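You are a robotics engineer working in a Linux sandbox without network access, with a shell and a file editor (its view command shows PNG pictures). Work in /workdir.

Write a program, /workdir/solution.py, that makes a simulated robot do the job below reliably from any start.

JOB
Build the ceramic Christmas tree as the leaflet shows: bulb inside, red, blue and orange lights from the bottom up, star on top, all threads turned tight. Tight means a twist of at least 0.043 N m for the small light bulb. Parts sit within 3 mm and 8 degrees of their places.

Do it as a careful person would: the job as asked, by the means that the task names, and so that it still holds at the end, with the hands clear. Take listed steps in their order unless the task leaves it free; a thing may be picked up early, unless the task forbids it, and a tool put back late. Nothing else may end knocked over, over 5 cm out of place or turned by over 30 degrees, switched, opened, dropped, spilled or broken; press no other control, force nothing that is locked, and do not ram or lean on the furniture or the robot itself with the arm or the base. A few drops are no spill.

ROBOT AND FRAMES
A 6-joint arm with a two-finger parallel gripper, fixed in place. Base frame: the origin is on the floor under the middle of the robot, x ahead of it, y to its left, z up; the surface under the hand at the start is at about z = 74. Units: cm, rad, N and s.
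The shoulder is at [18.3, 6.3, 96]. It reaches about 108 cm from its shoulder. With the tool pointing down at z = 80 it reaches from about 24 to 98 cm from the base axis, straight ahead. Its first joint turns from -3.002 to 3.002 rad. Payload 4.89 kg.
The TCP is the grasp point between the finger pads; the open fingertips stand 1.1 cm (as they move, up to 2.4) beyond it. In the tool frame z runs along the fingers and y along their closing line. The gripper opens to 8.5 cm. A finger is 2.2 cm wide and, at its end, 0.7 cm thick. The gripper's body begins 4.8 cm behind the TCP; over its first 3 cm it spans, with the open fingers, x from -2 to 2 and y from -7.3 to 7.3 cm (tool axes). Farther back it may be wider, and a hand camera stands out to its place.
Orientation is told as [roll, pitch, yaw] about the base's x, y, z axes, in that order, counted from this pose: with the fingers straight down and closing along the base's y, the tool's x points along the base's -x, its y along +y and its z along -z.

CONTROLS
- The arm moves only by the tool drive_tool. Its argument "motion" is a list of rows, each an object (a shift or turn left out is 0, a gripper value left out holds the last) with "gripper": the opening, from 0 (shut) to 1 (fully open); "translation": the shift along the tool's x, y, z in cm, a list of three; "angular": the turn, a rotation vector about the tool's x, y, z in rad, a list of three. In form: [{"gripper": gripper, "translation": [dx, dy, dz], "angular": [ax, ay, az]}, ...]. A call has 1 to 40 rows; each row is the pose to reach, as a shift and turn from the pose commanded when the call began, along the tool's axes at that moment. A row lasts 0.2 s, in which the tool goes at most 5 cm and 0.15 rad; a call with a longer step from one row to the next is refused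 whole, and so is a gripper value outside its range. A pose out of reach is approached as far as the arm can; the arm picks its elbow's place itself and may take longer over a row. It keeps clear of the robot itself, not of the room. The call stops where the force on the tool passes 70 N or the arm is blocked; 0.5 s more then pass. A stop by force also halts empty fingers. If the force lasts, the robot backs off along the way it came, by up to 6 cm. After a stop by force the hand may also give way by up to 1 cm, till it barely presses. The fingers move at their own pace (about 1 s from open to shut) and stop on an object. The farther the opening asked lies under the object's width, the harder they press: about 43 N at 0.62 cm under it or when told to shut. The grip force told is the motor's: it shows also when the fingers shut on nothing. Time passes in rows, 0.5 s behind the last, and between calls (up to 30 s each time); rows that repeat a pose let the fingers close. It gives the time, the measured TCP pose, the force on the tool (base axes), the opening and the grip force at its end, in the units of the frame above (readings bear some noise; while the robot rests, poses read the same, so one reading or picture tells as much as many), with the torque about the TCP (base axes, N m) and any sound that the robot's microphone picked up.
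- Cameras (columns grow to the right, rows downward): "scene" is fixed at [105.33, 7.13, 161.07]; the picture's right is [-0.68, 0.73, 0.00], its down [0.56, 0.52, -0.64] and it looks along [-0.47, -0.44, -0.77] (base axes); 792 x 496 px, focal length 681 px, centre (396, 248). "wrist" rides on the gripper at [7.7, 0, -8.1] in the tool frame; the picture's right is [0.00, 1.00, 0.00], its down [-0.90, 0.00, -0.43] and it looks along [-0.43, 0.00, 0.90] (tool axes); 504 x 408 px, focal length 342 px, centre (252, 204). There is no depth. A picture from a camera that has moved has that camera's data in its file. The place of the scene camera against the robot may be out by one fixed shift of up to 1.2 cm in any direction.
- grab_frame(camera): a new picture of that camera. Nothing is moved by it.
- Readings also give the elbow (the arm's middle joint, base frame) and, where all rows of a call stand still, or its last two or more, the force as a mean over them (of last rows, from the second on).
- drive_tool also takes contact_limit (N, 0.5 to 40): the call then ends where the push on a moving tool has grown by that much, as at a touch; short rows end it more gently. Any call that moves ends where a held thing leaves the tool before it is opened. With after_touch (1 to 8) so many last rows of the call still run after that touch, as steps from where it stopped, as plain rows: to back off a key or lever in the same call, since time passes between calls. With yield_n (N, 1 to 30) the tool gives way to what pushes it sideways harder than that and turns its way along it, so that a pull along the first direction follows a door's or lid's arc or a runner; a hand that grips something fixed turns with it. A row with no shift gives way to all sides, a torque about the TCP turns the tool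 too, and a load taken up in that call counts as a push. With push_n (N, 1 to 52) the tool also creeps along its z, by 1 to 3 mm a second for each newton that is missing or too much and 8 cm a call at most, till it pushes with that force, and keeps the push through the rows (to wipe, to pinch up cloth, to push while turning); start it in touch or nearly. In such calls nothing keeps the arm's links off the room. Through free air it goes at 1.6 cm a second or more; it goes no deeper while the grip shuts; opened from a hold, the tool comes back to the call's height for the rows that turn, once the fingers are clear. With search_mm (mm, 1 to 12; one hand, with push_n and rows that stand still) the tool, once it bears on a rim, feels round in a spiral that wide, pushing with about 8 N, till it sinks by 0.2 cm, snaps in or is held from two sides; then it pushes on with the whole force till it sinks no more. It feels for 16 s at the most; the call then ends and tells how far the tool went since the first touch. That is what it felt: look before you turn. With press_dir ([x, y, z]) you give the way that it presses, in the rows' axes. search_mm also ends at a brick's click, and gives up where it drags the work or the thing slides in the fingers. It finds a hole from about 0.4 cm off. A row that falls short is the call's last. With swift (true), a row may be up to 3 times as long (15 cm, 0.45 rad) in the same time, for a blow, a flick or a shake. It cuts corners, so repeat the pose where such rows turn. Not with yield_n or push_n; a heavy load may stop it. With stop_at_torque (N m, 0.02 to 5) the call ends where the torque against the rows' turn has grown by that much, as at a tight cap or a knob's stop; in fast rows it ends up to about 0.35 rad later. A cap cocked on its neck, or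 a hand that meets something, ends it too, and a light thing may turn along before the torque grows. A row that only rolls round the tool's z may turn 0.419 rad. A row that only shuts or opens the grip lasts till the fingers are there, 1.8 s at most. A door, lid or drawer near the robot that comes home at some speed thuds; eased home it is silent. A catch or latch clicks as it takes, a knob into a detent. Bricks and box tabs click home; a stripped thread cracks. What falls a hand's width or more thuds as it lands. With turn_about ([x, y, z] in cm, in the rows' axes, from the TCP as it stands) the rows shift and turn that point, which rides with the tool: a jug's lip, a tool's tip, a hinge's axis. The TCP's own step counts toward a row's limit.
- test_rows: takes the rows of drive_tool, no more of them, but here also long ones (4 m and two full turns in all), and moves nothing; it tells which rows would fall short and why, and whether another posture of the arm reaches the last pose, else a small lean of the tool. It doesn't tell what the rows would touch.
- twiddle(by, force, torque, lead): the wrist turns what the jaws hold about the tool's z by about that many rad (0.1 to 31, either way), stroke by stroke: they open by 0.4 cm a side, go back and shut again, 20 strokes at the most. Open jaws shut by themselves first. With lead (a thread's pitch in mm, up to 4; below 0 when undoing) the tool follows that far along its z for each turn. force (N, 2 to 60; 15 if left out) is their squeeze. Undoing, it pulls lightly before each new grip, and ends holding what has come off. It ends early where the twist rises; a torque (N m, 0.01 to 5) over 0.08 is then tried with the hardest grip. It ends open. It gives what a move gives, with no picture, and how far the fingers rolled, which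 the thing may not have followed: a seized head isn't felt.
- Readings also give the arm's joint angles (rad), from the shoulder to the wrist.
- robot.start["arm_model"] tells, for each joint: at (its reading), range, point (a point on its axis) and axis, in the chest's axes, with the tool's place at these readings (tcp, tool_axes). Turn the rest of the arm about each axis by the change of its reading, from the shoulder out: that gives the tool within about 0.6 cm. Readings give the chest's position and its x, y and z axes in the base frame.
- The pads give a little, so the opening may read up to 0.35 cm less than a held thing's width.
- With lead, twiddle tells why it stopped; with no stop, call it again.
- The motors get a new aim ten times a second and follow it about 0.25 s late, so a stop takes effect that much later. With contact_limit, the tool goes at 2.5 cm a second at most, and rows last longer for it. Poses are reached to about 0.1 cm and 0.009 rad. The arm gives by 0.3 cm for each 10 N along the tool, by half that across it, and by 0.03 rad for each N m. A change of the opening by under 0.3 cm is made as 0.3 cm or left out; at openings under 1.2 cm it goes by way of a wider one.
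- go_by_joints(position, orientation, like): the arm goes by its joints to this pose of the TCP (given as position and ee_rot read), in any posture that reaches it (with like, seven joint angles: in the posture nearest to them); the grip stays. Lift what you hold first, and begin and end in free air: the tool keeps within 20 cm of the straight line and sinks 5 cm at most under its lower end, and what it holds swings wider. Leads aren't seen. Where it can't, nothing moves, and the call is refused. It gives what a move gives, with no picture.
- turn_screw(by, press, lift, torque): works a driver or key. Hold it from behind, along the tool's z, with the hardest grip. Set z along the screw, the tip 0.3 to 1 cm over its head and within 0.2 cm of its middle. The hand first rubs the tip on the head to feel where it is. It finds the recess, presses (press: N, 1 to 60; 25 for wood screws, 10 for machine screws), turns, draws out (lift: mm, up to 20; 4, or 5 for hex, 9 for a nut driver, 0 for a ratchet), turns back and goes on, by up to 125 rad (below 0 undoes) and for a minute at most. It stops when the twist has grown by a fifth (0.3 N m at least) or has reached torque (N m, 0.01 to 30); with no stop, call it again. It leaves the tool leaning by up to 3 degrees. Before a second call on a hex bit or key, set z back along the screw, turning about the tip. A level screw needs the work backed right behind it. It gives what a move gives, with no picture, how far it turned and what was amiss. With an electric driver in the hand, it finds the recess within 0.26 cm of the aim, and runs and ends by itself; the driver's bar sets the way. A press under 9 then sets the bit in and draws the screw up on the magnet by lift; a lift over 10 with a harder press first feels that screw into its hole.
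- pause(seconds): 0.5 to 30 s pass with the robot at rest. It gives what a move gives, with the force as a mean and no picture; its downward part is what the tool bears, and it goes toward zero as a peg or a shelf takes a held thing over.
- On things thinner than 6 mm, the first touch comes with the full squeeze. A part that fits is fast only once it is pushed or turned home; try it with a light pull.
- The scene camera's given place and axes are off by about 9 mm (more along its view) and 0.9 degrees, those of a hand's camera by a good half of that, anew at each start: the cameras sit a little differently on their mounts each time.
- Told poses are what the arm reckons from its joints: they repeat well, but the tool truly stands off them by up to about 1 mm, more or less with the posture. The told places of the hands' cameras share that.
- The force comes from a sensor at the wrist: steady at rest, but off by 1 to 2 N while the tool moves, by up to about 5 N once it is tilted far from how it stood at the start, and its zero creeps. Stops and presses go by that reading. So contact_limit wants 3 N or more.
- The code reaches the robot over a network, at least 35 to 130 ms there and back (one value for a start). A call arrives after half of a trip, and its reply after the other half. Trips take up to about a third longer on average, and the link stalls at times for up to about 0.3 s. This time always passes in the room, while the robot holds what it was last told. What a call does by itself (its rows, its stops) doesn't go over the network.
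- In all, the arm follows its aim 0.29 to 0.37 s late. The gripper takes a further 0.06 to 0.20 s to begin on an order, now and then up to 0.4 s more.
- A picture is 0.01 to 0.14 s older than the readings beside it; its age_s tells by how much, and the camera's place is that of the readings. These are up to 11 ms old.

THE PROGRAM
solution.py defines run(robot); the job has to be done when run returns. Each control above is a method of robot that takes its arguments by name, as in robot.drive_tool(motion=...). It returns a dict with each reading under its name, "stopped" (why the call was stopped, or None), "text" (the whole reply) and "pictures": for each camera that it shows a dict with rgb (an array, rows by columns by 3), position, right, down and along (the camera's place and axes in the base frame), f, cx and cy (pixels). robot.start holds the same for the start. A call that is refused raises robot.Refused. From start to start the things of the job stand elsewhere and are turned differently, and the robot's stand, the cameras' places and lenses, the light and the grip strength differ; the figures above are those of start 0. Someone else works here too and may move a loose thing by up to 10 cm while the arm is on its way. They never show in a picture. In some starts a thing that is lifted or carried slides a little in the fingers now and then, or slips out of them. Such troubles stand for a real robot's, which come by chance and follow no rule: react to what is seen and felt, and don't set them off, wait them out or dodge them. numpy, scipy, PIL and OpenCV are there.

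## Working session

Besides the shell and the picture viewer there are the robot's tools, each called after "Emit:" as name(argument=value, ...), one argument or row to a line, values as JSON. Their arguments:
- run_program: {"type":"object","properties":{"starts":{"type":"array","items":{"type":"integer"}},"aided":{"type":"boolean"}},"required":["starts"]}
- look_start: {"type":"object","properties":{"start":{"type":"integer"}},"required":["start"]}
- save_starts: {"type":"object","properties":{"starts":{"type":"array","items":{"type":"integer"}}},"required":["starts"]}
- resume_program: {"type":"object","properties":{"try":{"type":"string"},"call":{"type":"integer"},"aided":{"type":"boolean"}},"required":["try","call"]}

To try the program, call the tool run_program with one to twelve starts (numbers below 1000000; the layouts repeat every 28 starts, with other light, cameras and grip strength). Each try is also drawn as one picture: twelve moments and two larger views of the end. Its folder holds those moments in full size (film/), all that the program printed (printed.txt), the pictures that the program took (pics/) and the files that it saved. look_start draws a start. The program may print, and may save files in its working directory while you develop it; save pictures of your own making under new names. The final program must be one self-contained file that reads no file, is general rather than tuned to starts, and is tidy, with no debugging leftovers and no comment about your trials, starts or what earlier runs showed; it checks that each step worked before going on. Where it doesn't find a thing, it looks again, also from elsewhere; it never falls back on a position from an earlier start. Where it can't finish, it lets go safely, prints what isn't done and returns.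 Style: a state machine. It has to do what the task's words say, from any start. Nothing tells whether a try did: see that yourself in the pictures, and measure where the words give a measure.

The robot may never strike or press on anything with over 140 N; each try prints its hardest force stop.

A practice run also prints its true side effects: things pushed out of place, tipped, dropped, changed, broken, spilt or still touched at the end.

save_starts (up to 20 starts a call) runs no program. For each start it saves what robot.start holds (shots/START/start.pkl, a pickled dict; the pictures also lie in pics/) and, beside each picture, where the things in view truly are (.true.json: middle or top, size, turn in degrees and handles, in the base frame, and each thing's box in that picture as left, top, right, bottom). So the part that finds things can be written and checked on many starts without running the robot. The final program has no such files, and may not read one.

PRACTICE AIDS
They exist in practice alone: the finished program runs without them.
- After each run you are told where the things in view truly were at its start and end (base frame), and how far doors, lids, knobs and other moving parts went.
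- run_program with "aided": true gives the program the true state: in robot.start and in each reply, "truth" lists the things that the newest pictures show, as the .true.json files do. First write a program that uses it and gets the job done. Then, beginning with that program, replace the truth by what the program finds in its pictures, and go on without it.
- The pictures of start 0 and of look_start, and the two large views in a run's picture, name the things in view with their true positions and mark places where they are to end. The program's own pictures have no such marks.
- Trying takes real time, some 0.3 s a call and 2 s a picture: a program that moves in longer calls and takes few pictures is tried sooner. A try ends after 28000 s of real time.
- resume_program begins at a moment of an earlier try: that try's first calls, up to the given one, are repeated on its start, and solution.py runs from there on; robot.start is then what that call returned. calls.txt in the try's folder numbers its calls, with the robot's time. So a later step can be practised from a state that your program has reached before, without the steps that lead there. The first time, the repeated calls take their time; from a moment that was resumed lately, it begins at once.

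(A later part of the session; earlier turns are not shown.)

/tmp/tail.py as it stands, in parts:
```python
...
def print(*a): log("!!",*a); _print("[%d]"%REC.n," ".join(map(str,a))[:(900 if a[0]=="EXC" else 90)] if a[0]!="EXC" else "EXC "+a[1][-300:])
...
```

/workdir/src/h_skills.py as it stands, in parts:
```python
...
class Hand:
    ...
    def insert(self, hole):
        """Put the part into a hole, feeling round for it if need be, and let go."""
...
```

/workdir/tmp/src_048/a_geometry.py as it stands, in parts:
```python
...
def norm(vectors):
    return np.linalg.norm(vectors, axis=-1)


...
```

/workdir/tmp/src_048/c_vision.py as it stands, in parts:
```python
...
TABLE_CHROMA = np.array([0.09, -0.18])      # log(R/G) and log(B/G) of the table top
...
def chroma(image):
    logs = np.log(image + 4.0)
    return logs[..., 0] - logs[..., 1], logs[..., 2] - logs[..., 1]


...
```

Emit:
run_program(
  starts=[313,314,315,316,317,318,319,320,321,322,323,324],
)

```text
start 313: the program ran to its end; ended at 1225 s after 542 calls; force stops 0; side effects: none; picture: runs/051_start313/film.png
truly, at the start (base frame, cm): ceramic tree foot middle [64.3, -49.1, 76.8], turned 3.0 degrees; ceramic tree middle [87.4, -49.0, 83.9], turned -167.0 degrees; red peg light middle [23.7, -52.6, 75.9], turned -164.0 degrees; red peg light middle [43.9, -52.4, 75.9], turned 133.0 degrees; red peg light middle [53.5, -59.8, 75.9], turned -41.0 degrees; red peg light middle [59.6, -30.0, 75.9], turned -24.0 degrees; blue peg light middle [63.9, -35.9, 75.9], turned -179.0 degrees; blue peg light middle [63.6, -32.3, 75.9], turned -78.0 degrees; blue peg light middle [53.1, -55.9, 75.9], turned -158.0 degrees; blue peg light middle [53.3, -51.3, 75.9],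 turned -82.0 degrees; orange peg light middle [28.4, -44.6, 75.9], turned 24.0 degrees; orange peg light middle [69.2, -33.7, 75.9], turned 160.0 degrees; orange peg light middle [27.6, -51.1, 75.9], turned -128.0 degrees; orange peg light middle [29.0, -32.0, 75.9], turned -76.0 degrees; tree star middle [45.1, -58.5, 78.1], turned 166.0 degrees; small light bulb middle [37.4, -30.8, 75.1], turned -118.0 degrees
truly, at the end (base frame, cm): ceramic tree middle [62.7, -44.1, 87.5], turned 150.0 degrees; red peg light middle [66.9, -36.9, 81.9], turned -149.0 degrees; red peg light middle [70.0, -48.2, 81.9], turned -156.0 degrees; red peg light middle [58.6, -51.3, 81.9], turned 75.0 degrees; red peg light middle [55.6, -39.9, 81.9], turned -9.0 degrees; blue peg light middle [63.6, -37.8, 86.9], turned 103.0 degrees; blue peg light middle [61.9, -50.3, 86.9], turned 65.0 degrees; blue peg light middle [56.5, -43.3, 86.9], turned -120.0 degrees; blue peg light middle [69.0, -44.8, 86.9], turned 101.0 degrees; orange peg light middle [61.6, -39.9, 91.5], turned 50.0 degrees; orange peg light middle [58.5, -45.2, 91.5], turned -95.0 degrees; orange peg light middle [66.9, -42.9, 91.5], turned -136.0 degrees; orange peg light middle [63.9, -48.3, 91.5], turned 142.0 degrees; tree star middle [62.7, -44.0, 99.6], turned 150.0 degrees; peg light holder middle [41.5, -43.5, 75.0], turned -180.0 degrees; star holder middle [45.1, -58.5, 75.0], turned 166.0 degrees
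[154] place_tree: the arm stopped: stopped in row 6: the held thing left the tool; the commanded
[542] The tree is built.
cpu 111 calls 542

start 314: the program ran to its end; ended at 1162 s after 543 calls; force stops 0; side effects: none; picture: runs/051_start314/film.png
truly, at the start (base frame, cm): ceramic tree foot middle [67.8, -45.6, 76.8], turned 34.0 degrees; ceramic tree middle [98.8, -50.7, 83.9], turned 74.0 degrees; red peg light middle [48.2, -75.6, 75.9], turned -52.0 degrees; red peg light middle [23.9, -59.2, 75.9], turned 159.0 degrees; red peg light middle [67.0, -58.8, 75.9], turned -49.0 degrees; red peg light middle [76.4, -60.6, 75.9], turned 140.0 degrees; blue peg light middle [27.7, -58.8, 75.9], turned 99.0 degrees; blue peg light middle [62.7, -69.5, 75.9], turned -99.0 degrees; blue peg light middle [72.2, -60.1, 75.9], turned -63.0 degrees; blue peg light middle [52.3, -83.3, 75.9], turned 139.0 degrees; orange peg light middle [25.1, -43.2, 75.9], turned -32.0 degrees; orange peg light middle [38.2, -43.4, 75.9], turned 157.0 degrees; orange peg light middle [53.5, -68.1, 75.9], turned 87.0 degrees; orange peg light middle [65.0, -65.2, 75.9], turned -18.0 degrees; tree star middle [47.7, -67.0, 78.1], turned 179.0 degrees; small light bulb middle [34.6, -73.4, 75.1], turned 24.0 degrees
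truly, at the end (base frame, cm): ceramic tree foot middle [64.8, -45.4, 76.8], turned 25.0 degrees; ceramic tree middle [64.8, -45.4, 87.5], turned 60.0 degrees; red peg light middle [57.6, -41.4, 81.9], turned -14.0 degrees; red peg light middle [69.0, -38.3, 81.9], turned -174.0 degrees; red peg light middle [60.6, -52.7, 81.9], turned -22.0 degrees; blue peg light middle [65.6, -39.3, 86.9], turned 102.0 degrees; blue peg light middle [64.0, -51.8, 86.9], turned 31.0 degrees; blue peg light middle [58.5, -44.7, 86.9], turned 176.0 degrees; orange peg light middle [66.0, -49.7, 91.5], turned 151.0 degrees; orange peg light middle [63.6, -41.2, 91.5], turned 149.0 degrees; orange peg light middle [69.1, -44.3, 91.5], turned -55.0 degrees; orange peg light middle [60.5, -46.6, 91.5], turned 54.0 degrees; tree star middle [64.8, -45.5, 99.6], turned 150.0 degrees; peg light holder middle [41.5, -53.5, 75.0], turned 180.0 degrees; star holder middle [47.7, -67.0, 75.0], turned 179.0 degrees
[543] The tree is built.
cpu 74 calls 543

start 315: the program ran to its end; ended at 8 s after 11 calls; force stops 0; side effects: none; picture: runs/051_start315/film.png
truly, at the start (base frame, cm): ceramic tree foot middle [66.7, -50.6, 76.8], turned -131.0 degrees; ceramic tree middle [94.3, -52.3, 83.9], turned -75.0 degrees; red peg light middle [26.1, -31.6, 75.9], turned 146.0 degrees; red peg light middle [18.4, -35.4, 75.9], turned -53.0 degrees; red peg light middle [38.6, -63.8, 75.9], turned 48.0 degrees; red peg light middle [21.9, -55.0, 75.9], turned -143.0 degrees; blue peg light middle [69.0, -35.1, 75.9], turned -78.0 degrees; blue peg light middle [51.0, -50.0, 75.9], turned -45.0 degrees; blue peg light middle [25.7, -61.9, 75.9], turned -127.0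 degrees; blue peg light middle [23.6, -45.4, 75.9], turned -168.0 degrees; orange peg light middle [34.7, -72.3, 75.9], turned -69.0 degrees; orange peg light middle [52.3, -53.4, 75.9], turned -18.0 degrees; orange peg light middle [44.7, -66.4, 75.9], turned -18.0 degrees; orange peg light middle [64.7, -28.6, 75.9], turned 101.0 degrees; tree star middle [44.8, -55.7, 78.1], turned -179.0 degrees; small light bulb middle [49.3, -63.9, 75.1], turned 86.0 degrees
truly, at the end (base frame, cm): ceramic tree foot middle [66.7, -50.6, 76.8], turned -131.0 degrees; ceramic tree middle [94.3, -52.3, 83.9], turned -75.0 degrees; red peg light middle [26.1, -31.6, 75.9], turned 146.0 degrees; red peg light middle [18.4, -35.4, 75.9], turned -53.0 degrees; red peg light middle [38.6, -63.8, 75.9], turned 48.0 degrees; red peg light middle [21.9, -55.0, 75.9], turned -143.0 degrees; blue peg light middle [69.0, -35.1, 75.9], turned -78.0 degrees; blue peg light middle [51.0, -50.0, 75.9], turned -45.0 degrees; blue peg light middle [25.7, -61.9, 75.9], turned -127.0 degrees; blue peg light middle [23.6, -45.4, 75.9], turned -168.0 degrees; orange peg light middle [34.7, -72.3, 75.9], turned -69.0 degrees; orange peg light middle [52.3, -53.4, 75.9], turned -18.0 degrees; orange peg light middle [44.7, -66.4, 75.9], turned -18.0 degrees; orange peg light middle [64.7, -28.6, 75.9], turned 101.0 degrees; tree star middle [44.8, -55.7, 78.1], turned -179.0 degrees; small light bulb middle [49.3, -63.9, 75.1], turned 86.0 degrees
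[3] survey: the tree is not to be seen
[4] survey: the tree is not to be seen
[5] survey: the tree is not to be seen
[6] survey: the tree is not to be seen
[9] survey: the tree is not to be seen
[10] survey: the tree is not to be seen
[11] survey: the tree is not to be seen
[11] Not done: bulb screwed tight, tree on its foot, red light (place 1), red light (place 2), 
cpu 1 calls 11

start 316: the program ran to its end; ended at 1130 s after 525 calls; force stops 0; side effects: none; picture: runs/051_start316/film.png
truly, at the start (base frame, cm): ceramic tree foot middle [70.3, -49.0, 76.8], turned 173.0 degrees; ceramic tree middle [99.6, -48.1, 83.9], turned 38.0 degrees; red peg light middle [53.3, -47.0, 75.9], turned -169.0 degrees; red peg light middle [56.8, -62.4, 75.9], turned -75.0 degrees; red peg light middle [67.3, -64.5, 75.9], turned 27.0 degrees; red peg light middle [34.0, -52.4, 74.6], turned -2.0 degrees; blue peg light middle [77.2, -32.3, 75.9], turned 64.0 degrees; blue peg light middle [47.8, -31.4, 74.6], turned 16.0 degrees; blue peg light middle [55.8, -52.1, 75.9], turned 88.0 degrees; blue peg light middle [78.8, -38.2, 75.9], turned -34.0 degrees; orange peg light middle [63.4, -34.3, 75.9], turned -157.0 degrees; orange peg light middle [53.5, -28.8, 75.9], turned -140.0 degrees; orange peg light middle [68.9, -33.3, 75.9], turned -178.0 degrees; orange peg light middle [61.3, -27.5, 75.9], turned -123.0 degrees; tree star middle [47.2, -61.8, 78.1], turned -178.0 degrees; small light bulb middle [35.6, -30.2, 75.1], turned 130.0 degrees
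truly, at the end (base frame, cm): ceramic tree foot middle [69.3, -46.0, 76.8], turned 169.0 degrees; ceramic tree middle [69.3, -46.0, 87.5], turned -15.0 degrees; red peg light middle [71.5, -38.0, 81.9], turned 143.0 degrees; red peg light middle [61.3, -43.9, 81.9], turned -33.0 degrees; red peg light middle [67.2, -54.0, 81.9], turned 159.0 degrees; red peg light middle [77.3, -48.2, 81.9], turned 141.0 degrees; blue peg light middle [63.1, -46.9, 86.9], turned 106.0 degrees; blue peg light middle [75.6, -45.2, 86.9], turned 80.0 degrees; blue peg light middle [70.2, -52.2, 86.9], turned -118.0 degrees; blue peg light middle [68.5, -39.7, 86.9], turned -26.0 degrees; orange peg light middle [67.1, -42.2, 91.5], turned -170.0 degrees; orange peg light middle [71.5, -49.8, 91.5], turned 25.0 degrees; orange peg light middle [65.6, -48.2, 91.5], turned -113.0 degrees; orange peg light middle [73.1, -43.8, 91.5], turned 121.0 degrees; tree star middle [69.3, -46.0, 99.6], turned 167.0 degrees; star holder middle [47.2, -61.8, 75.0], turned -178.0 degrees
[525] The tree is built.
cpu 86 calls 525

start 317: the program ran to its end; ended at 973 s after 442 calls; force stops 0; side effects: none; picture: runs/051_start317/film.png
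truly, at the start (base frame, cm): ceramic tree foot middle [73.6, -35.1, 76.8], turned -82.0 degrees; ceramic tree middle [101.4, -45.8, 83.9], turned 57.0 degrees; red peg light middle [36.8, -71.9, 75.9], turned -19.0 degrees; red peg light middle [26.4, -50.0, 75.9], turned 57.0 degrees; red peg light middle [30.1, -68.7, 75.9], turned -128.0 degrees; red peg light middle [63.9, -65.6, 75.9], turned -124.0 degrees; blue peg light middle [65.8, -62.1, 75.9], turned 111.0 degrees; blue peg light middle [46.7, -56.6, 75.9], turned 40.0 degrees; blue peg light middle [46.7, -26.2, 75.9], turned -50.0 degrees; blue peg light middle [54.7, -34.5, 75.9], turned -12.0 degrees; orange peg light middle [55.8, -44.8, 75.9], turned -16.0 degrees; orange peg light middle [58.4, -59.3, 75.9], turned 166.0 degrees; orange peg light middle [57.4, -51.3, 75.9], turned -53.0 degrees; orange peg light middle [62.7, -54.3, 75.9], turned 51.0 degrees; tree star middle [50.6, -63.3, 78.1], turned 164.0 degrees; small light bulb middle [60.5, -40.0, 75.1], turned 85.0 degrees
truly, at the end (base frame, cm): ceramic tree foot middle [73.7, -35.1, 76.8], turned -88.0 degrees; ceramic tree middle [73.8, -35.1, 87.5], turned 75.0 degrees; red peg light middle [71.6, -43.1, 81.9], turned 129.0 degrees; red peg light middle [75.9, -27.0, 81.9], turned 76.0 degrees; red peg light middle [65.8, -32.9, 81.9], turned -41.0 degrees; red peg light middle [81.7, -37.1, 81.9], turned 114.0 degrees; blue peg light middle [74.7, -41.3, 86.9], turned -95.0 degrees; blue peg light middle [72.9, -28.9, 86.9], turned 24.0 degrees; blue peg light middle [80.0, -34.2, 86.9], turned -177.0 degrees; blue peg light middle [67.6, -35.9, 86.9], turned 41.0 degrees; orange peg light middle [71.6, -31.3, 91.5],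 turned -20.0 degrees; orange peg light middle [70.0, -37.3, 91.5], turned -107.0 degrees; orange peg light middle [76.0, -38.8, 91.5], turned 123.0 degrees; orange peg light middle [77.6, -32.9, 91.5], turned -43.0 degrees; tree star middle [73.8, -35.0, 99.6], turned 161.0 degrees
[442] The tree is built.
cpu 64 calls 442

start 318: the program ran to its end; ended at 1124 s after 508 calls; force stops 0; side effects: none; picture: runs/051_start318/film.png
truly, at the start (base frame, cm): ceramic tree foot middle [64.4, -59.1, 76.8], turned -86.0 degrees; ceramic tree middle [88.1, -56.3, 83.9], turned -3.0 degrees; red peg light middle [20.4, -38.3, 75.9], turned -147.0 degrees; red peg light middle [19.1, -57.3, 75.9], turned -27.0 degrees; red peg light middle [25.4, -78.6, 75.9], turned 34.0 degrees; red peg light middle [53.2, -52.6, 75.9], turned 122.0 degrees; blue peg light middle [42.1, -54.3, 76.7], turned 127.0 degrees; blue peg light middle [41.5, -90.4, 75.9], turned -140.0 degrees; blue peg light middle [15.2, -51.5, 75.9], turned -134.0 degrees; blue peg light middle [49.5, -53.8, 75.9], turned 17.0 degrees; orange peg light middle [17.2, -63.1, 75.9], turned -100.0 degrees; orange peg light middle [59.4, -45.4, 75.9], turned 93.0 degrees; orange peg light middle [20.9, -62.1, 75.9], turned -39.0 degrees; orange peg light middle [51.9, -45.8, 75.9], turned -96.0 degrees; tree star middle [38.9, -68.6, 78.1], turned -155.0 degrees; small light bulb middle [29.3, -84.4, 75.1], turned 80.0 degrees
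truly, at the end (base frame, cm): ceramic tree middle [59.3, -57.4, 87.5], turned -30.0 degrees; red peg light middle [55.1, -64.6, 81.9], turned 48.0 degrees; red peg light middle [63.4, -50.2, 81.9], turned -57.0 degrees; red peg light middle [52.1, -53.3, 81.9], turned 95.0 degrees; red peg light middle [66.5, -61.6, 81.9], turned -38.0 degrees; blue peg light middle [58.4, -63.7, 86.9], turned -92.0 degrees; blue peg light middle [53.1, -56.6, 86.9], turned -81.0 degrees; blue peg light middle [60.1, -51.2, 86.9], turned -141.0 degrees; blue peg light middle [65.5, -58.3, 86.9], turned -128.0 degrees; orange peg light middle [55.1, -58.6, 91.5], turned 5.0 degrees; orange peg light middle [63.5, -56.3, 91.5], turned -15.0 degrees; orange peg light middle [58.2, -53.2, 91.5], turned -24.0 degrees; orange peg light middle [60.4, -61.7, 91.5], turned 65.0 degrees; tree star middle [59.3, -57.5, 99.6], turned -30.0 degrees; star holder middle [38.9, -68.6, 75.0], turned -155.0 degrees; peg light holder middle [32.7, -51.9, 75.0], turned -179.0 degrees
[508] The tree is built.
cpu 85 calls 508

start 319: the program ran to its end; ended at 1027 s after 456 calls; force stops 0; side effects: none; picture: runs/051_start319/film.png
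truly, at the start (base frame, cm): ceramic tree foot middle [61.1, -58.3, 76.8], turned -172.0 degrees; ceramic tree middle [86.8, -52.0, 83.9], turned -14.0 degrees; red peg light middle [43.8, -58.7, 75.9], turned 152.0 degrees; red peg light middle [60.9, -42.8, 75.9], turned 144.0 degrees; red peg light middle [16.8, -59.7, 75.9], turned 39.0 degrees; red peg light middle [45.1, -38.2, 75.9], turned 111.0 degrees; blue peg light middle [36.4, -70.3, 75.9], turned -167.0 degrees; blue peg light middle [48.2, -66.5, 75.9], turned 172.0 degrees; blue peg light middle [57.5, -39.8, 75.9], turned 106.0 degrees; blue peg light middle [47.3, -61.7, 75.9], turned 8.0 degrees; orange peg light middle [23.6, -57.3, 75.9], turned -62.0 degrees; orange peg light middle [44.2, -62.6, 75.9], turned 17.0 degrees; orange peg light middle [17.5, -45.4, 75.9], turned 173.0 degrees; orange peg light middle [20.4, -32.3, 75.9], turned -125.0 degrees; tree star middle [35.0, -62.6, 78.1], turned -178.0 degrees; small light bulb middle [27.2, -72.2, 75.1], turned 154.0 degrees
truly, at the end (base frame, cm): ceramic tree foot middle [59.3, -56.0, 76.8], turned -168.0 degrees; ceramic tree middle [59.3, -56.1, 87.5], turned -30.0 degrees; red peg light middle [55.1, -63.3, 81.9], turned -78.0 degrees; red peg light middle [66.6, -60.3, 81.9], turned -26.0 degrees; red peg light middle [52.2, -51.9, 81.9], turned 100.0 degrees; red peg light middle [63.6, -48.9, 81.9], turned 47.0 degrees; blue peg light middle [60.2, -49.9, 86.9], turned 175.0 degrees; blue peg light middle [65.6, -57.0, 86.9], turned 41.0 degrees; blue peg light middle [53.1, -55.3, 86.9], turned 144.0 degrees; blue peg light middle [58.5, -62.4, 86.9], turned 92.0 degrees; orange peg light middle [60.4, -60.3, 91.5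], turned -29.0 degrees; orange peg light middle [58.2, -51.8, 91.5], turned 10.0 degrees; orange peg light middle [55.1, -57.2, 91.5], turned -83.0 degrees; orange peg light middle [63.6, -54.9, 91.5], turned -111.0 degrees; tree star middle [59.3, -56.0, 99.6], turned 149.0 degrees; tree leaflet middle [53.2, -85.4, 87.3], turned -176.0 degrees
[456] The tree is built.
cpu 75 calls 456

start 320: the program ran to its end; ended at 1015 s after 449 calls; force stops 0; side effects: none; picture: runs/051_start320/film.png
truly, at the start (base frame, cm): ceramic tree foot middle [82.7, -6.3, 76.8], turned -62.0 degrees; ceramic tree middle [66.2, 20.7, 83.9], turned 11.0 degrees; red peg light middle [92.5, -24.2, 75.9], turned -175.0 degrees; red peg light middle [88.9, -23.1, 75.9], turned -98.0 degrees; red peg light middle [54.8, -23.8, 75.9], turned 176.0 degrees; red peg light middle [74.5, 5.9, 75.9], turned -31.0 degrees; blue peg light middle [57.8, -15.5, 75.9], turned 49.0 degrees; blue peg light middle [88.7, -32.4, 75.9], turned 118.0 degrees; blue peg light middle [69.7, -4.4, 75.9], turned 125.0 degrees; blue peg light middle [61.8, 4.9, 75.9], turned 96.0 degrees; orange peg light middle [51.9, -35.8, 75.9], turned 75.0 degrees; orange peg light middle [66.8, -8.2, 75.9], turned 117.0 degrees; orange peg light middle [52.5, -27.2, 75.9], turned -128.0 degrees; orange peg light middle [60.7, -4.6, 75.9], turned -164.0 degrees; tree star middle [82.1, -21.4, 78.1], turned -87.0 degrees; small light bulb middle [75.5, -46.8, 75.1], turned -118.0 degrees
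truly, at the end (base frame, cm): ceramic tree foot middle [82.8, -6.3, 76.8], turned -68.0 degrees; ceramic tree middle [82.9, -6.4, 87.5], turned 14.0 degrees; red peg light middle [80.9, 1.7, 81.9], turned 132.0 degrees; red peg light middle [84.9, -14.5, 81.9], turned 29.0 degrees; red peg light middle [91.0, -4.3, 81.9], turned 51.0 degrees; red peg light middle [74.8, -8.4, 81.9], turned -5.0 degrees; blue peg light middle [79.2, -1.2, 86.9], turned 31.0 degrees; blue peg light middle [88.0, -2.6, 86.9], turned -12.0 degrees; blue peg light middle [86.7, -11.5, 86.9], turned -97.0 degrees; blue peg light middle [77.9, -10.1, 86.9], turned 145.0 degrees; orange peg light middle [86.7, -8.6, 91.5], turned -80.0 degrees; orange peg light middle [79.1, -4.1, 91.5], turned 110.0 degrees; orange peg light middle [80.6, -10.2, 91.5], turned -22.0 degrees; orange peg light middle [85.2, -2.6, 91.5], turned 99.0 degrees; tree star middle [82.9, -6.4, 99.6], turned -166.0 degrees; tree leaflet middle [105.5, 2.7, 87.3], turned -89.0 degrees
[449] The tree is built.
cpu 83 calls 449

start 321: the program ran to its end; ended at 996 s after 471 calls; force stops 0; side effects: none; picture: runs/051_start321/film.png
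truly, at the start (base frame, cm): ceramic tree foot middle [61.1, -55.9, 76.8], turned -57.0 degrees; ceramic tree middle [87.3, -50.9, 83.9], turned 55.0 degrees; red peg light middle [39.5, -61.0, 75.9], turned -91.0 degrees; red peg light middle [15.9, -41.8, 75.9], turned 164.0 degrees; red peg light middle [61.2, -43.1, 75.9], turned -69.0 degrees; red peg light middle [46.8, -40.7, 75.9], turned 178.0 degrees; blue peg light middle [50.8, -39.6, 75.9], turned 38.0 degrees; blue peg light middle [39.1, -80.6, 75.9], turned -77.0 degrees; blue peg light middle [46.1, -54.5, 75.9], turned -157.0 degrees; blue peg light middle [43.3, -34.3, 75.9], turned -144.0 degrees; orange peg light middle [16.8, -49.3, 75.9], turned -134.0 degrees; orange peg light middle [38.7, -33.1, 75.9], turned -130.0 degrees; orange peg light middle [47.2, -44.4, 75.9], turned 21.0 degrees; orange peg light middle [42.8, -60.1, 75.9], turned 173.0 degrees; tree star middle [44.0, -74.7, 78.1], turned 174.0 degrees; small light bulb middle [20.8, -33.7, 75.1], turned 152.0 degrees
truly, at the end (base frame, cm): ceramic tree middle [58.8, -55.1, 87.5], turned 60.0 degrees; red peg light middle [62.9, -47.8, 81.9], turned -166.0 degrees; red peg light middle [66.0, -59.2, 81.9], turned 38.0 degrees; red peg light middle [51.6, -50.9, 81.9], turned -55.0 degrees; red peg light middle [54.6, -62.3, 81.9], turned -67.0 degrees; blue peg light middle [58.0, -61.4, 86.9], turned -157.0 degrees; blue peg light middle [59.6, -48.8, 86.9], turned -95.0 degrees; blue peg light middle [52.5, -54.3, 86.9], turned -120.0 degrees; blue peg light middle [65.1, -55.9, 86.9], turned 95.0 degrees; orange peg light middle [54.5, -56.3, 91.5], turned -30.0 degrees; orange peg light middle [63.1, -53.9, 91.5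], turned 133.0 degrees; orange peg light middle [60.0, -59.3, 91.5], turned -179.0 degrees; orange peg light middle [57.6, -50.8, 91.5], turned 165.0 degrees; tree star middle [58.8, -55.1, 99.6], turned 153.0 degrees; tree leaflet middle [77.1, -82.3, 87.3], turned -173.0 degrees; star holder middle [44.0, -74.7, 75.0], turned 174.0 degrees
[471] The tree is built.
cpu 72 calls 471

start 322: the program ran to its end; ended at 1380 s after 639 calls; force stops 0; side effects: none; picture: runs/051_start322/film.png
truly, at the start (base frame, cm): ceramic tree foot middle [68.5, -49.7, 76.8], turned -108.0 degrees; ceramic tree middle [92.7, -47.5, 83.9], turned -149.0 degrees; red peg light middle [41.9, -26.7, 75.9], turned 3.0 degrees; red peg light middle [72.1, -36.4, 75.9], turned 84.0 degrees; red peg light middle [25.3, -31.2, 75.9], turned -115.0 degrees; red peg light middle [56.6, -36.4, 75.9], turned -21.0 degrees; blue peg light middle [43.7, -32.1, 75.9], turned 75.0 degrees; blue peg light middle [56.6, -46.8, 75.9], turned -118.0 degrees; blue peg light middle [30.0, -35.1, 75.9], turned 18.0 degrees; blue peg light middle [61.4, -34.0, 75.9], turned -1.0 degrees; orange peg light middle [39.3, -33.2, 75.9], turned -153.0 degrees; orange peg light middle [34.1, -29.8, 75.9], turned -27.0 degrees; orange peg light middle [23.0, -36.6, 75.9], turned 47.0 degrees; orange peg light middle [55.7, -53.6, 75.9], turned -175.0 degrees; tree star middle [49.6, -56.0, 78.1], turned 166.0 degrees; small light bulb middle [22.1, -52.7, 75.1], turned 128.0 degrees
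truly, at the end (base frame, cm): ceramic tree foot middle [63.8, -50.4, 76.8], turned -112.0 degrees; ceramic tree middle [63.9, -50.5, 87.5], turned -120.0 degrees; red peg light middle [56.6, -46.4, 81.9], turned 29.0 degrees; red peg light middle [71.0, -54.7, 81.9], turned -98.0 degrees; red peg light middle [68.1, -43.3, 81.9], turned -96.0 degrees; blue peg light middle [64.7, -44.3, 86.9], turned 34.0 degrees; blue peg light middle [70.1, -51.3, 86.9], turned 99.0 degrees; blue peg light middle [57.6, -49.7, 86.9], turned 112.0 degrees; blue peg light middle [63.1, -56.8, 86.9], turned 127.0 degrees; orange peg light middle [59.6, -51.6, 91.5], turned -82.0 degrees; orange peg light middle [68.1, -49.4, 91.5], turned -125.0 degrees; orange peg light middle [62.8, -46.3, 91.5], turned 62.0 degrees; orange peg light middle [65.0, -54.7, 91.5], turned 88.0 degrees; tree star middle [63.9, -50.5, 99.6], turned 150.0 degrees; star holder middle [49.6, -56.0, 75.0], turned 166.0 degrees; tree leaflet middle [73.2, -76.0, 87.3], turned -171.0 degrees
[73] move_foot: the foot is not where it was
[639] The tree is built.
cpu 145 calls 639

start 323: the program ran to its end; ended at 1070 s after 464 calls; force stops 0; side effects: none; picture: runs/051_start323/film.png
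truly, at the start (base frame, cm): ceramic tree foot middle [78.1, -48.1, 76.8], turned -147.0 degrees; ceramic tree middle [101.6, -40.5, 83.9], turned -91.0 degrees; red peg light middle [72.8, -28.5, 75.9], turned -131.0 degrees; red peg light middle [36.7, -51.0, 75.9], turned -61.0 degrees; red peg light middle [37.7, -30.6, 75.9], turned 4.0 degrees; red peg light middle [39.8, -55.8, 75.9], turned 23.0 degrees; blue peg light middle [79.9, -33.1, 75.9], turned -106.0 degrees; blue peg light middle [59.7, -74.1, 75.9], turned -94.0 degrees; blue peg light middle [39.8, -66.6, 75.9], turned -29.0 degrees; blue peg light middle [60.8, -33.1, 75.9], turned -144.0 degrees; orange peg light middle [52.4, -29.2, 75.9], turned -13.0 degrees; orange peg light middle [37.3, -46.0, 75.9], turned -105.0 degrees; orange peg light middle [67.9, -30.5, 75.9], turned 81.0 degrees; orange peg light middle [64.3, -55.1, 75.9], turned 2.0 degrees; tree star middle [57.6, -57.0, 78.1], turned -158.0 degrees; small light bulb middle [68.9, -66.3, 75.1], turned -12.0 degrees
truly, at the end (base frame, cm): ceramic tree foot middle [70.3, -44.4, 76.8], turned -148.0 degrees; ceramic tree middle [70.2, -44.4, 87.5], turned -105.0 degrees; red peg light middle [78.3, -46.6, 81.9], turned 61.0 degrees; red peg light middle [62.2, -42.3, 81.9], turned 93.0 degrees; red peg light middle [68.1, -52.5, 81.9], turned -157.0 degrees; red peg light middle [72.4, -36.4, 81.9], turned 64.0 degrees; blue peg light middle [76.5, -43.6, 86.9], turned 115.0 degrees; blue peg light middle [64.0, -45.2, 86.9], turned -19.0 degrees; blue peg light middle [71.1, -50.7, 86.9], turned -123.0 degrees; blue peg light middle [69.5, -38.2, 86.9], turned 178.0 degrees; orange peg light middle [66.4, -46.6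, 91.5], turned 62.0 degrees; orange peg light middle [68.0, -40.6, 91.5], turned 15.0 degrees; orange peg light middle [74.1, -42.2, 91.5], turned -35.0 degrees; orange peg light middle [72.5, -48.2, 91.5], turned 110.0 degrees; tree star middle [70.2, -44.4, 99.6], turned 164.0 degrees; star holder middle [57.6, -57.0, 75.0], turned -158.0 degrees
[464] The tree is built.
cpu 61 calls 464

start 324: the program ran to its end; ended at 1064 s after 476 calls; force stops 0; side effects: none; picture: runs/051_start324/film.png
truly, at the start (base frame, cm): ceramic tree foot middle [67.3, -58.2, 76.8], turned -144.0 degrees; ceramic tree middle [91.3, -49.8, 83.9], turned -75.0 degrees; red peg light middle [71.0, -37.2, 75.9], turned -41.0 degrees; red peg light middle [29.6, -40.0, 75.9], turned -62.0 degrees; red peg light middle [45.5, -67.3, 75.9], turned 5.0 degrees; red peg light middle [77.4, -45.1, 75.9], turned 26.0 degrees; blue peg light middle [47.9, -72.5, 75.9], turned -62.0 degrees; blue peg light middle [53.5, -39.4, 75.9], turned 25.0 degrees; blue peg light middle [65.1, -43.3, 75.9], turned -174.0 degrees; blue peg light middle [43.0, -62.0, 75.9], turned -150.0 degrees; orange peg light middle [37.5, -31.6, 75.9], turned -9.0 degrees; orange peg light middle [47.9, -33.1, 75.9], turned -3.0 degrees; orange peg light middle [67.7, -72.3, 75.9], turned 169.0 degrees; orange peg light middle [41.0, -36.2, 75.9], turned -53.0 degrees; tree star middle [51.6, -65.0, 78.1], turned -170.0 degrees; small light bulb middle [26.4, -60.6, 75.1], turned -48.0 degrees
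truly, at the end (base frame, cm): ceramic tree foot middle [62.2, -52.0, 76.8], turned -146.0 degrees; ceramic tree middle [62.3, -52.0, 87.5], turned -120.0 degrees; red peg light middle [58.1, -59.3, 81.9], turned 64.0 degrees; red peg light middle [69.5, -56.2, 81.9], turned 161.0 degrees; red peg light middle [55.0, -47.9, 81.9], turned 20.0 degrees; red peg light middle [66.4, -44.8, 81.9], turned -48.0 degrees; blue peg light middle [56.1, -51.3, 86.9], turned -2.0 degrees; blue peg light middle [68.5, -52.8, 86.9], turned -106.0 degrees; blue peg light middle [61.5, -58.2, 86.9], turned -57.0 degrees; blue peg light middle [63.1, -45.8, 86.9], turned -180.0 degrees; orange peg light middle [61.1, -47.7, 91.5], turned -16.0 degrees; orange peg light middle [58.0, -53.2, 91.5], turned 67.0 degrees; orange peg light middle [63.4, -56.3, 91.5], turned -41.0 degrees; orange peg light middle [66.5, -50.9, 91.5], turned -161.0 degrees; tree star middle [62.3, -52.0, 99.6], turned 150.0 degrees; star holder middle [51.6, -65.0, 75.0], turned -170.0 degrees
[476] The tree is built.
cpu 74 calls 476
```

```bash
cd /workdir/dev; cp -r ../src ../tmp/src_051; sed -n 1,50p ../src/c_vision.py; grep -n "class Chart" -A95 ../src/e_find.py | cut -d- -f2-; python calls.py 051_start315 1 11
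```

```text
# ---------------------------------------------------------------------------------------------
# Pictures
# ---------------------------------------------------------------------------------------------

TABLE_CHROMA = np.array([0.09, -0.18])      # log(R/G) and log(B/G) of the table top
TABLE_BRIGHTNESS = 145.0
CONTRASTS = {"red": (1.0, -1.25, 0.0), "orange": (1.0, -1.25, 0.0), "blue": (-0.5, -0.55, 1.0),
             "yellow": (0.0, 1.0, -1.4), "brass": (0.3, 0.7, -1.5), "green": (-1.6, 1.5, 0.0),
             "white": (-0.6, 0.0, 1.0), "dark": (-0.2, -0.3, -0.2), "wood": (0.75, 0.0, -1.1)}


def chroma(image):
    logs = np.log(image + 4.0)
    return logs[..., 0] - logs[..., 1], logs[..., 2] - logs[..., 1]


def sample(image, pixels):
    pixels = np.asarray(pixels, np.float32)
    return cv2.remap(image, pixels[..., 0], pixels[..., 1], cv2.INTER_LINEAR,
                     borderMode=cv2.BORDER_REPLICATE)


def paint_hull(canvas, pixels):
    hull = cv2.convexHull(np.round(np.asarray(pixels) * 16).astype(np.int32))
    cv2.fillConvexPoly(canvas, hull, 1, shift=4)


class Camera:
    """What is learnt about a camera: how it sits on its mount, and its colour balance."""

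    def __init__(self):
        self.mount = Pose()
        self.gain = np.ones(3, np.float32)

    def balance(self, pictures):
        """Scale the channels so that the table top gets its usual colour."""
        pixels = np.vstack([cv2.blur(picture.rgb, (5, 5))[::6, ::6].reshape(-1, 3)
                            for picture in pictures]).astype(np.float32)
        colours, middle = np.stack(chroma(pixels), 1), TABLE_CHROMA
        for window in (0.08, 0.06, 0.04, 0.04):
            table = (norm(colours - middle) < window) & (pixels[:, 1] > 60)
            if table.mean() < 0.06:
                return
            middle = np.median(colours[table], 0)
        red, blue = np.exp(TABLE_CHROMA - middle)
        self.gain = np.float32([red, 1.0, blue]) * TABLE_BRIGHTNESS / np.median(pixels[table, 1])
        for picture in pictures:
            picture.forget()


31:class Chart:
    """A plan of the table on which pictures vote for the colour at each place and height."""

    CELL = 0.5

    def __init__(self, pictures, table, corners, without=None):
        """A thing that is given as `without` has no vote, and hides what is behind it."""
        self.pictures, self.table, self.votes = pictures, table, {}
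        self.covers = [np.zeros(picture.hidden.shape, np.uint8) for picture in pictures]
        for picture, cover in zip(pictures, self.covers):
            if without is not None and picture.depth(without.surface).max() > 3.0:
                paint_hull(cover, picture.project(without.surface))
        low, high = corners.min(0) - 8.0, corners.max(0) + 8.0
        self.cells = np.stack(np.meshgrid(*map(np.arange, low, high, [self.CELL] * 2)), -1)

    def share(self, colour, height):
        """The share of the pictures in which each cell has the colour at this height."""
        key = colour, round(height * 2) / 2
        if key not in self.votes:
            points = np.dstack([self.cells, np.full(self.cells.shape[:2], self.table + key[1])])
            hits, shown = np.zeros((2, *self.cells.shape[:2]), np.float32)
            for picture, cover in zip(self.pictures, self.covers):
                pixels = picture.project(points)
                seen = picture.open_at(pixels) & (picture.depth(points) > 3.0)
                seen &= picture.lookup(cover, pixels) == 0
                shown += seen
                hits += seen & picture.lookup(picture.mask(colour), pixels)
            self.votes[key] = (hits + 0.1) / (shown + 0.4)
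        return self.votes[key]

    def outline(self):
        """Corners of the table top, as far as it has been seen; None if it is not in view."""
        top = cv2.morphologyEx((self.share("table", 0.0) > 0.45).astype(np.uint8), cv2.MORPH_OPEN,
                               np.ones((9, 9), np.uint8))
        count, labels, stats, _ = cv2.connectedComponentsWithStats(top)
        if count < 2:
            return None
        large = 1 + np.flatnonzero(stats[1:, 4] > 0.25 * stats[1:, 4].max())
        cells = self.cells[np.isin(labels, large)].astype(np.float32)
        return cv2.approxPolyDP(cv2.convexHull(cells), 1.0, True)[:, 0].astype(float)

    def search(self, kind, yaws, avoid=()):
        """The pose at which the signs of a thing fit best, and their score (0 to 1)."""
        free = np.ones(self.cells.shape[:2], bool)
        for place, radius in avoid:
            free &= apart(self.cells, place) > radius
        best = -1.0, None
        for yaw in yaws:
            score = np.zeros(free.shape, np.float32)
            for points, colour, weight in SIGNS[kind]:
                for x, y, z in upright((0.0, 0.0, 0.0), yaw) @ points:
                    shift = np.float32([[1, 0, -x / self.CELL], [0, 1, -y / self.CELL]])
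                    score += weight / len(points) * cv2.warpAffine(self.share(colour, z), shift,
                                                                   free.shape[::-1])
            score = cv2.GaussianBlur(score, (0, 0), 1.0) * free
            cell = np.unravel_index(np.argmax(score), score.shape)
            if score[cell] > best[0]:
                best = score[cell], upright((*self.cells[cell], self.table), yaw)
        return best[::-1]


def dot_sightings(pictures, pattern, place, diameter):
    """The dark dots in each picture that are about as large as a hole near this place."""
    sightings = []
    for picture in pictures:
        pixels, sizes = picture.dots()
        sizes = sizes * picture.depth(place) / picture.focal
        fitting = (sizes > 0.5 * diameter) & (sizes < 1.9 * diameter)
        sightings.append((picture, pixels[fitting], np.arange(len(pattern))))
    return sightings


def calibrate(camera, board, pictures):
    """Fit the camera's mount and the board's pose together to the holes of the board."""
    def unpack(values):
        camera.mount = Pose(values[:3], rotation(values[3:6]))
        return upright(board.p + values[6:9], board.yaw + values[9])

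    def errors(values):
        holes = unpack(values) @ BOARD_HOLES
        return np.concatenate([(picture.project(holes[indices]) - pixels).ravel()
                               for picture, indices, pixels in pairs] + [0.3 * values[:6] / slack])

    slack = np.array([0.5, 0.5, 0.5, 0.01, 0.01, 0.01])
    sightings = dot_sightings(pictures, BOARD_HOLES, board.p, 2 * BOARD_HOLE_RADIUS)
    state = np.r_[camera.mount.p, rotation_vector(camera.mount.R), np.zeros(4)]
    for tolerance in (2.0, 0.8, 0.3):
        pairs = pair_up(unpack(state) @ BOARD_HOLES, sightings, tolerance)
        fit = least_squares(errors, state, loss="soft_l1", f_scale=0.5, x_scale="jac")
        state = fit.x
    misses = errors(state)[:-6]
    doubt = 0.2 * np.sqrt(np.diag(np.linalg.pinv(fit.jac.T @ fit.jac))[:3]).max()
    log('calibrated', len(misses), 'median %.2f doubt %.3f' % (np.median(np.abs(misses)), doubt), state[:3], board.p[2] + state[8])
    return unpack(state), len(misses) >= 90 and np.median(np.abs(misses)) < 0.4 and doubt < 0.04


1 pic []
2 drive 7   [37.79, -7.79, 109.0] 8.51 0.0 [-0.1, -0.6, 0.2] 
3 pic []
4 pic []
5 pic []
6 pic []
7 pic []
8 drive 18   [36.38, 18.94, 112.44] 8.51 0.0 [0.3, -0.3, 0.1] 
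9 pic []
10 pic []
11 pic []
```

View /workdir/runs/051_start315/pics/001_scene.png

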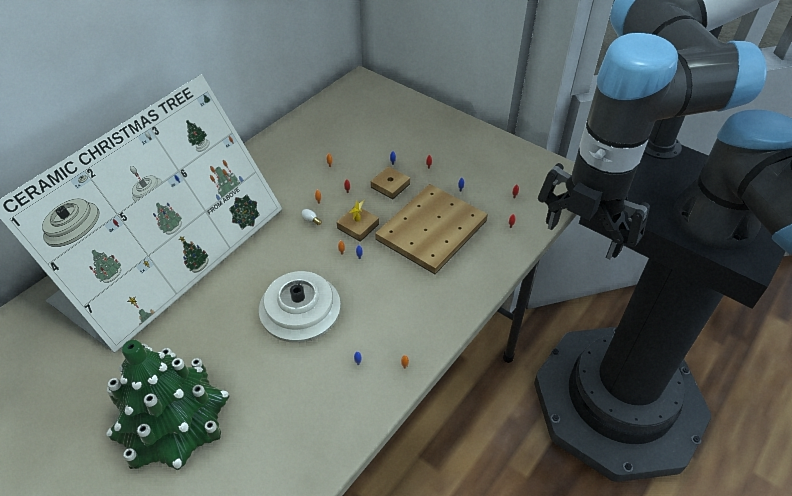

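```bash
cd /workdir/dev; grep -n "def mask" -B1 -A42 ../src/c_vision.py | cut -d- -f2-; cat > /tmp/q.py <<'EOF'
import sys; sys.path.insert(0,'/workdir/dev')
from lib import *
import os
rows=[]
fs=[(int(d.split('/')[-1]),d+'/pics') for d in glob.glob('/workdir/shots/*')]+[(int(d.split('start')[-1]),d+'/pics') for d in glob.glob('/workdir/runs/0[45]*_start[23]??')]
for s,d in sorted(dict(fs).items()):
    im=cv2.imread(d+'/000_scene.png')[:,:,::-1]
    b=cv2.blur(im,(5,5)).astype(np.float32); h,w=b.shape[:2]
    c=b[int(.3*h):int(.8*h):3,int(.25*w):int(.6*w):3].reshape(-1,3); ch=np.stack(chroma(c),1)
    T=cKDTree(ch); n=T.query_ball_point(ch[::10],0.03,return_length=True); m=ch[::10][n.argmax()]; sel=norm(ch-m)<0.04
    rows.append((s,*np.median(ch[sel],0),sel.mean(),np.median(c[sel,1])))
R=np.array(rows); print(len(R)); print('mean',R.mean(0),'sd',R.std(0)); print('min',R.min(0),'max',R.max(0))
d=norm(R[:,1:3]-TABLE_CHROMA); print(np.c_[R,d][np.argsort(-d)[:12]])
EOF
python /tmp/q.py
```

```text
103:    def mask(self, colour):
        if self._masks is None:
            image = self.balanced()
            (a, b), light = chroma(image), image[..., 1] / TABLE_BRIGHTNESS
            golden = (a > 0.03) & (a < 0.46)
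            self._masks = {
                "table": (np.abs(a - 0.09) < 0.07) & (np.abs(b + 0.185) < 0.06) & (light > 0.3),
                "white": (np.abs(a - 0.02) < 0.09) & (b > -0.125) & (b < 0.1) & (light > 0.45),
                "paper": (np.abs(a - 0.04) < 0.09) & (b > -0.17) & (b < 0.05) & (light > 0.45),
                "wood": (a > 0.15) & (a < 0.46) & (b < -0.27) & (b > -0.8),
                "green": (a < -0.13) & (b < -0.06) & (light < 1.1),
                "dark": (light < 0.4) & (np.abs(a) < 0.3) & (np.abs(b) < 0.35),
                "red": (a > 0.62) & (b > -0.1 - 0.45 * a),
                "orange": (a > 0.43) & (b < -0.1 - 0.7 * a) & (b < -0.55) & (image[..., 0] > 70),
                "blue": (b > 0.3) & (b > a + 0.4) & (image[..., 2] > 30),
                "yellow": golden & (b < -1.05),
                "brass": golden & (b < -0.42),
            }
        return self._masks[colour]

    def contrast(self, colour):
        """An image that is bright on things of this colour and darker around them."""
        if colour not in self._contrasts:
            self._contrasts[colour] = self.balanced() @ np.float32(CONTRASTS[colour])
        return self._contrasts[colour]

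    def patches(self, colour):
        """Middles and areas (px^2) of the whole patches of a colour."""
        mask = cv2.morphologyEx(self.mask(colour).astype(np.uint8), cv2.MORPH_CLOSE,
                                np.ones((3, 3), np.uint8))
        _, _, stats, middles = cv2.connectedComponentsWithStats(mask)
        corner, extent, area = stats[:, :2], stats[:, 2:4], stats[:, 4]
        whole = (corner > 0).all(1) & (corner + extent < self.size).all(1) & (area >= 12)
        whole &= self.open_at(np.nan_to_num(middles))
        return middles[whole], area[whole]

    def dots(self):
        """Middles and diameters (px) of the dark, round spots on a brighter ground."""
        grey = self.balanced()[..., :2].mean(2)
        ground = cv2.morphologyEx(grey, cv2.MORPH_CLOSE,
                                  cv2.getStructuringElement(cv2.MORPH_ELLIPSE, (21, 21)))
        dark = ((grey < 0.55 * ground) & (ground > 55) & ~self.hidden).astype(np.uint8)
        count, labels, stats, _ = cv2.connectedComponentsWithStats(dark, connectivity=4)
146
mean [151.09   0.08  -0.17   0.56 150.08] sd [93.59  0.02  0.02  0.08 16.15]
min [ 0.   -0.05 -0.22  0.29 38.  ] max [324.     0.15   0.02   0.74 209.  ]
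[[115.     0.02   0.02   0.35  38.     0.21]
 [315.    -0.05  -0.1    0.65 148.     0.16]
 [303.     0.04  -0.15   0.48 151.     0.06]
 [ 10.     0.15  -0.2    0.61 147.     0.06]
 [171.     0.04  -0.15   0.57 161.     0.06]
 [151.     0.04  -0.14   0.57 172.     0.06]
 [ 20.     0.05  -0.14   0.53 130.     0.06]
 [ 13.     0.04  -0.15   0.67 153.     0.06]
 [ 19.     0.04  -0.15   0.47 209.     0.06]
 [104.     0.06  -0.13   0.57 175.     0.06]
 [101.     0.06  -0.14   0.54 155.     0.05]
 [176.     0.04  -0.17   0.58 148.     0.05]]
```

Emit:
save_starts(
  starts=[315,1000,1001,1002,1003,1004,1005,1006,1007,1008,1009,1010,1011,1012,1013,1014,1015,1016,1017,1018],
)

```text
shots/315: start.pkl, pics/000_scene.true.json, pics/000_wrist.true.json
shots/1000: start.pkl, pics/000_scene.true.json, pics/000_wrist.true.json
shots/1001: start.pkl, pics/000_scene.true.json, pics/000_wrist.true.json
shots/1002: start.pkl, pics/000_scene.true.json, pics/000_wrist.true.json
shots/1003: start.pkl, pics/000_scene.true.json, pics/000_wrist.true.json
shots/1004: start.pkl, pics/000_scene.true.json, pics/000_wrist.true.json
shots/1005: start.pkl, pics/000_scene.true.json, pics/000_wrist.true.json
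shots/1006: start.pkl, pics/000_scene.true.json, pics/000_wrist.true.json
shots/1007: start.pkl, pics/000_scene.true.json, pics/000_wrist.true.json
shots/1008: start.pkl, pics/000_scene.true.json, pics/000_wrist.true.json
shots/1009: start.pkl, pics/000_scene.true.json, pics/000_wrist.true.json
shots/1010: start.pkl, pics/000_scene.true.json, pics/000_wrist.true.json
shots/1011: start.pkl, pics/000_scene.true.json, pics/000_wrist.true.json
shots/1012: start.pkl, pics/000_scene.true.json, pics/000_wrist.true.json
shots/1013: start.pkl, pics/000_scene.true.json, pics/000_wrist.true.json
shots/1014: start.pkl, pics/000_scene.true.json, pics/000_wrist.true.json
shots/1015: start.pkl, pics/000_scene.true.json, pics/000_wrist.true.json
shots/1016: start.pkl, pics/000_scene.true.json, pics/000_wrist.true.json
shots/1017: start.pkl, pics/000_scene.true.json, pics/000_wrist.true.json
shots/1018: start.pkl, pics/000_scene.true.json, pics/000_wrist.true.json
```

View /workdir/runs/051_start315/film.png

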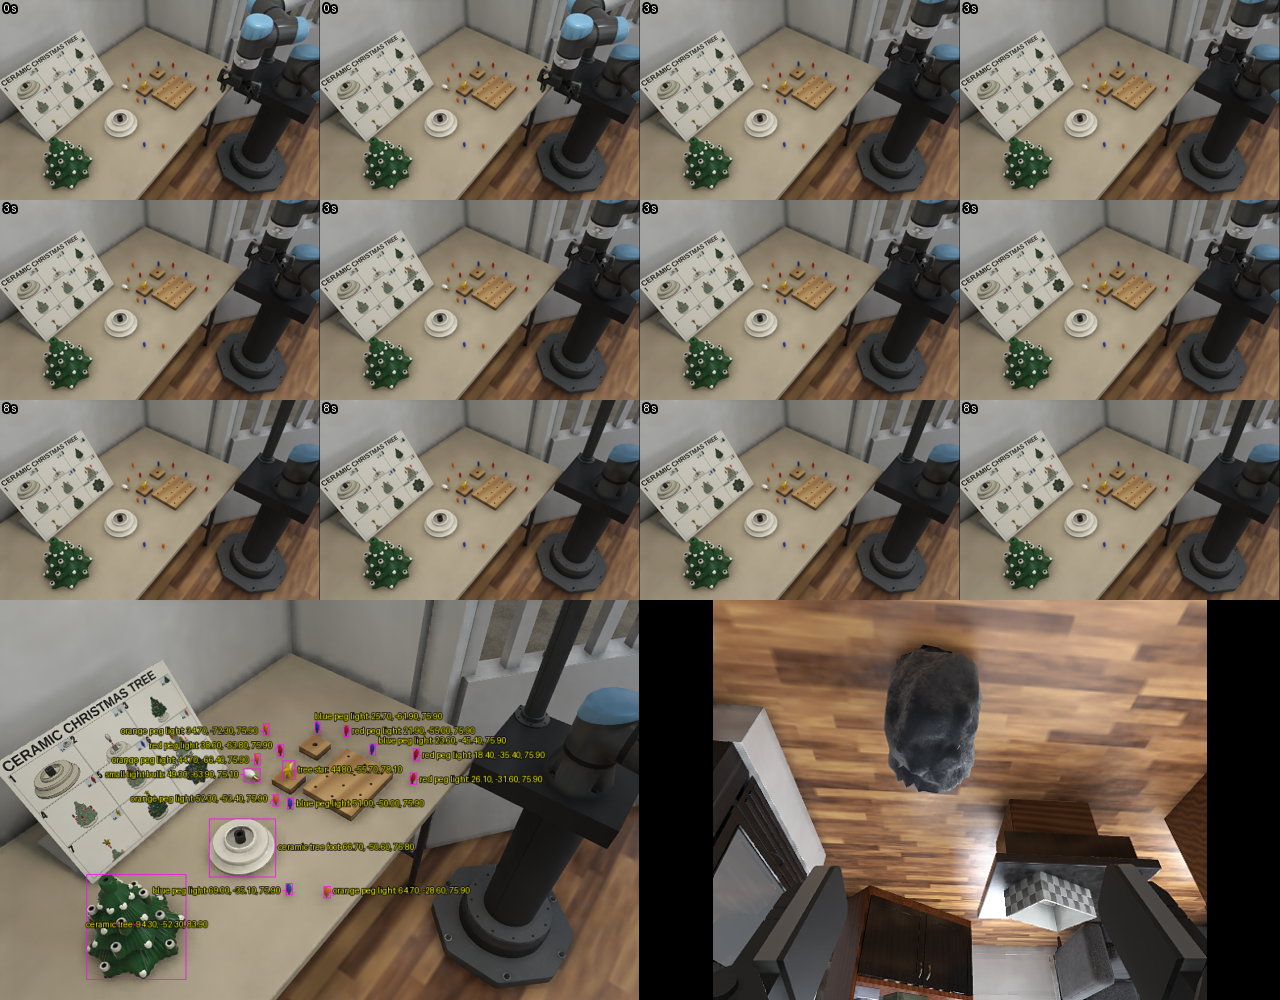

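Emit:
save_starts(
  starts=[1019,1020,1021,1022,1023,1024,1025,1026,1027,1028,1029,1030,1031,1032,1033,1034,1035,1036,1037,1038],
)

```text
shots/1019: start.pkl, pics/000_scene.true.json, pics/000_wrist.true.json
shots/1020: start.pkl, pics/000_scene.true.json, pics/000_wrist.true.json
shots/1021: start.pkl, pics/000_scene.true.json, pics/000_wrist.true.json
shots/1022: start.pkl, pics/000_scene.true.json, pics/000_wrist.true.json
shots/1023: start.pkl, pics/000_scene.true.json, pics/000_wrist.true.json
shots/1024: start.pkl, pics/000_scene.true.json, pics/000_wrist.true.json
shots/1025: start.pkl, pics/000_scene.true.json, pics/000_wrist.true.json
shots/1026: start.pkl, pics/000_scene.true.json, pics/000_wrist.true.json
shots/1027: start.pkl, pics/000_scene.true.json, pics/000_wrist.true.json
shots/1028: start.pkl, pics/000_scene.true.json, pics/000_wrist.true.json
shots/1029: start.pkl, pics/000_scene.true.json, pics/000_wrist.true.json
shots/1030: start.pkl, pics/000_scene.true.json, pics/000_wrist.true.json
shots/1031: start.pkl, pics/000_scene.true.json, pics/000_wrist.true.json
shots/1032: start.pkl, pics/000_scene.true.json, pics/000_wrist.true.json
shots/1033: start.pkl, pics/000_scene.true.json, pics/000_wrist.true.json
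shots/1034: start.pkl, pics/000_scene.true.json, pics/000_wrist.true.json
shots/1035: start.pkl, pics/000_scene.true.json, pics/000_wrist.true.json
shots/1036: start.pkl, pics/000_scene.true.json, pics/000_wrist.true.json
shots/1037: start.pkl, pics/000_scene.true.json, pics/000_wrist.true.json
shots/1038: start.pkl, pics/000_scene.true.json, pics/000_wrist.true.json
```

Emit:
save_starts(
  starts=[1039,1040,1041,1042,1043,1044,1045,1046,1047,1048,1049,1050,1051,1052,1053,1054,1055,1056,1057,1058],
)

```text
shots/1039: start.pkl, pics/000_scene.true.json, pics/000_wrist.true.json
shots/1040: start.pkl, pics/000_scene.true.json, pics/000_wrist.true.json
shots/1041: start.pkl, pics/000_scene.true.json, pics/000_wrist.true.json
shots/1042: start.pkl, pics/000_scene.true.json, pics/000_wrist.true.json
shots/1043: start.pkl, pics/000_scene.true.json, pics/000_wrist.true.json
shots/1044: start.pkl, pics/000_scene.true.json, pics/000_wrist.true.json
shots/1045: start.pkl, pics/000_scene.true.json, pics/000_wrist.true.json
shots/1046: start.pkl, pics/000_scene.true.json, pics/000_wrist.true.json
shots/1047: start.pkl, pics/000_scene.true.json, pics/000_wrist.true.json
shots/1048: start.pkl, pics/000_scene.true.json, pics/000_wrist.true.json
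shots/1049: start.pkl, pics/000_scene.true.json, pics/000_wrist.true.json
shots/1050: start.pkl, pics/000_scene.true.json, pics/000_wrist.true.json
shots/1051: start.pkl, pics/000_scene.true.json, pics/000_wrist.true.json
shots/1052: start.pkl, pics/000_scene.true.json, pics/000_wrist.true.json
shots/1053: start.pkl, pics/000_scene.true.json, pics/000_wrist.true.json
shots/1054: start.pkl, pics/000_scene.true.json, pics/000_wrist.true.json
shots/1055: start.pkl, pics/000_scene.true.json, pics/000_wrist.true.json
shots/1056: start.pkl, pics/000_scene.true.json, pics/000_wrist.true.json
shots/1057: start.pkl, pics/000_scene.true.json, pics/000_wrist.true.json
shots/1058: start.pkl, pics/000_scene.true.json, pics/000_wrist.true.json
```

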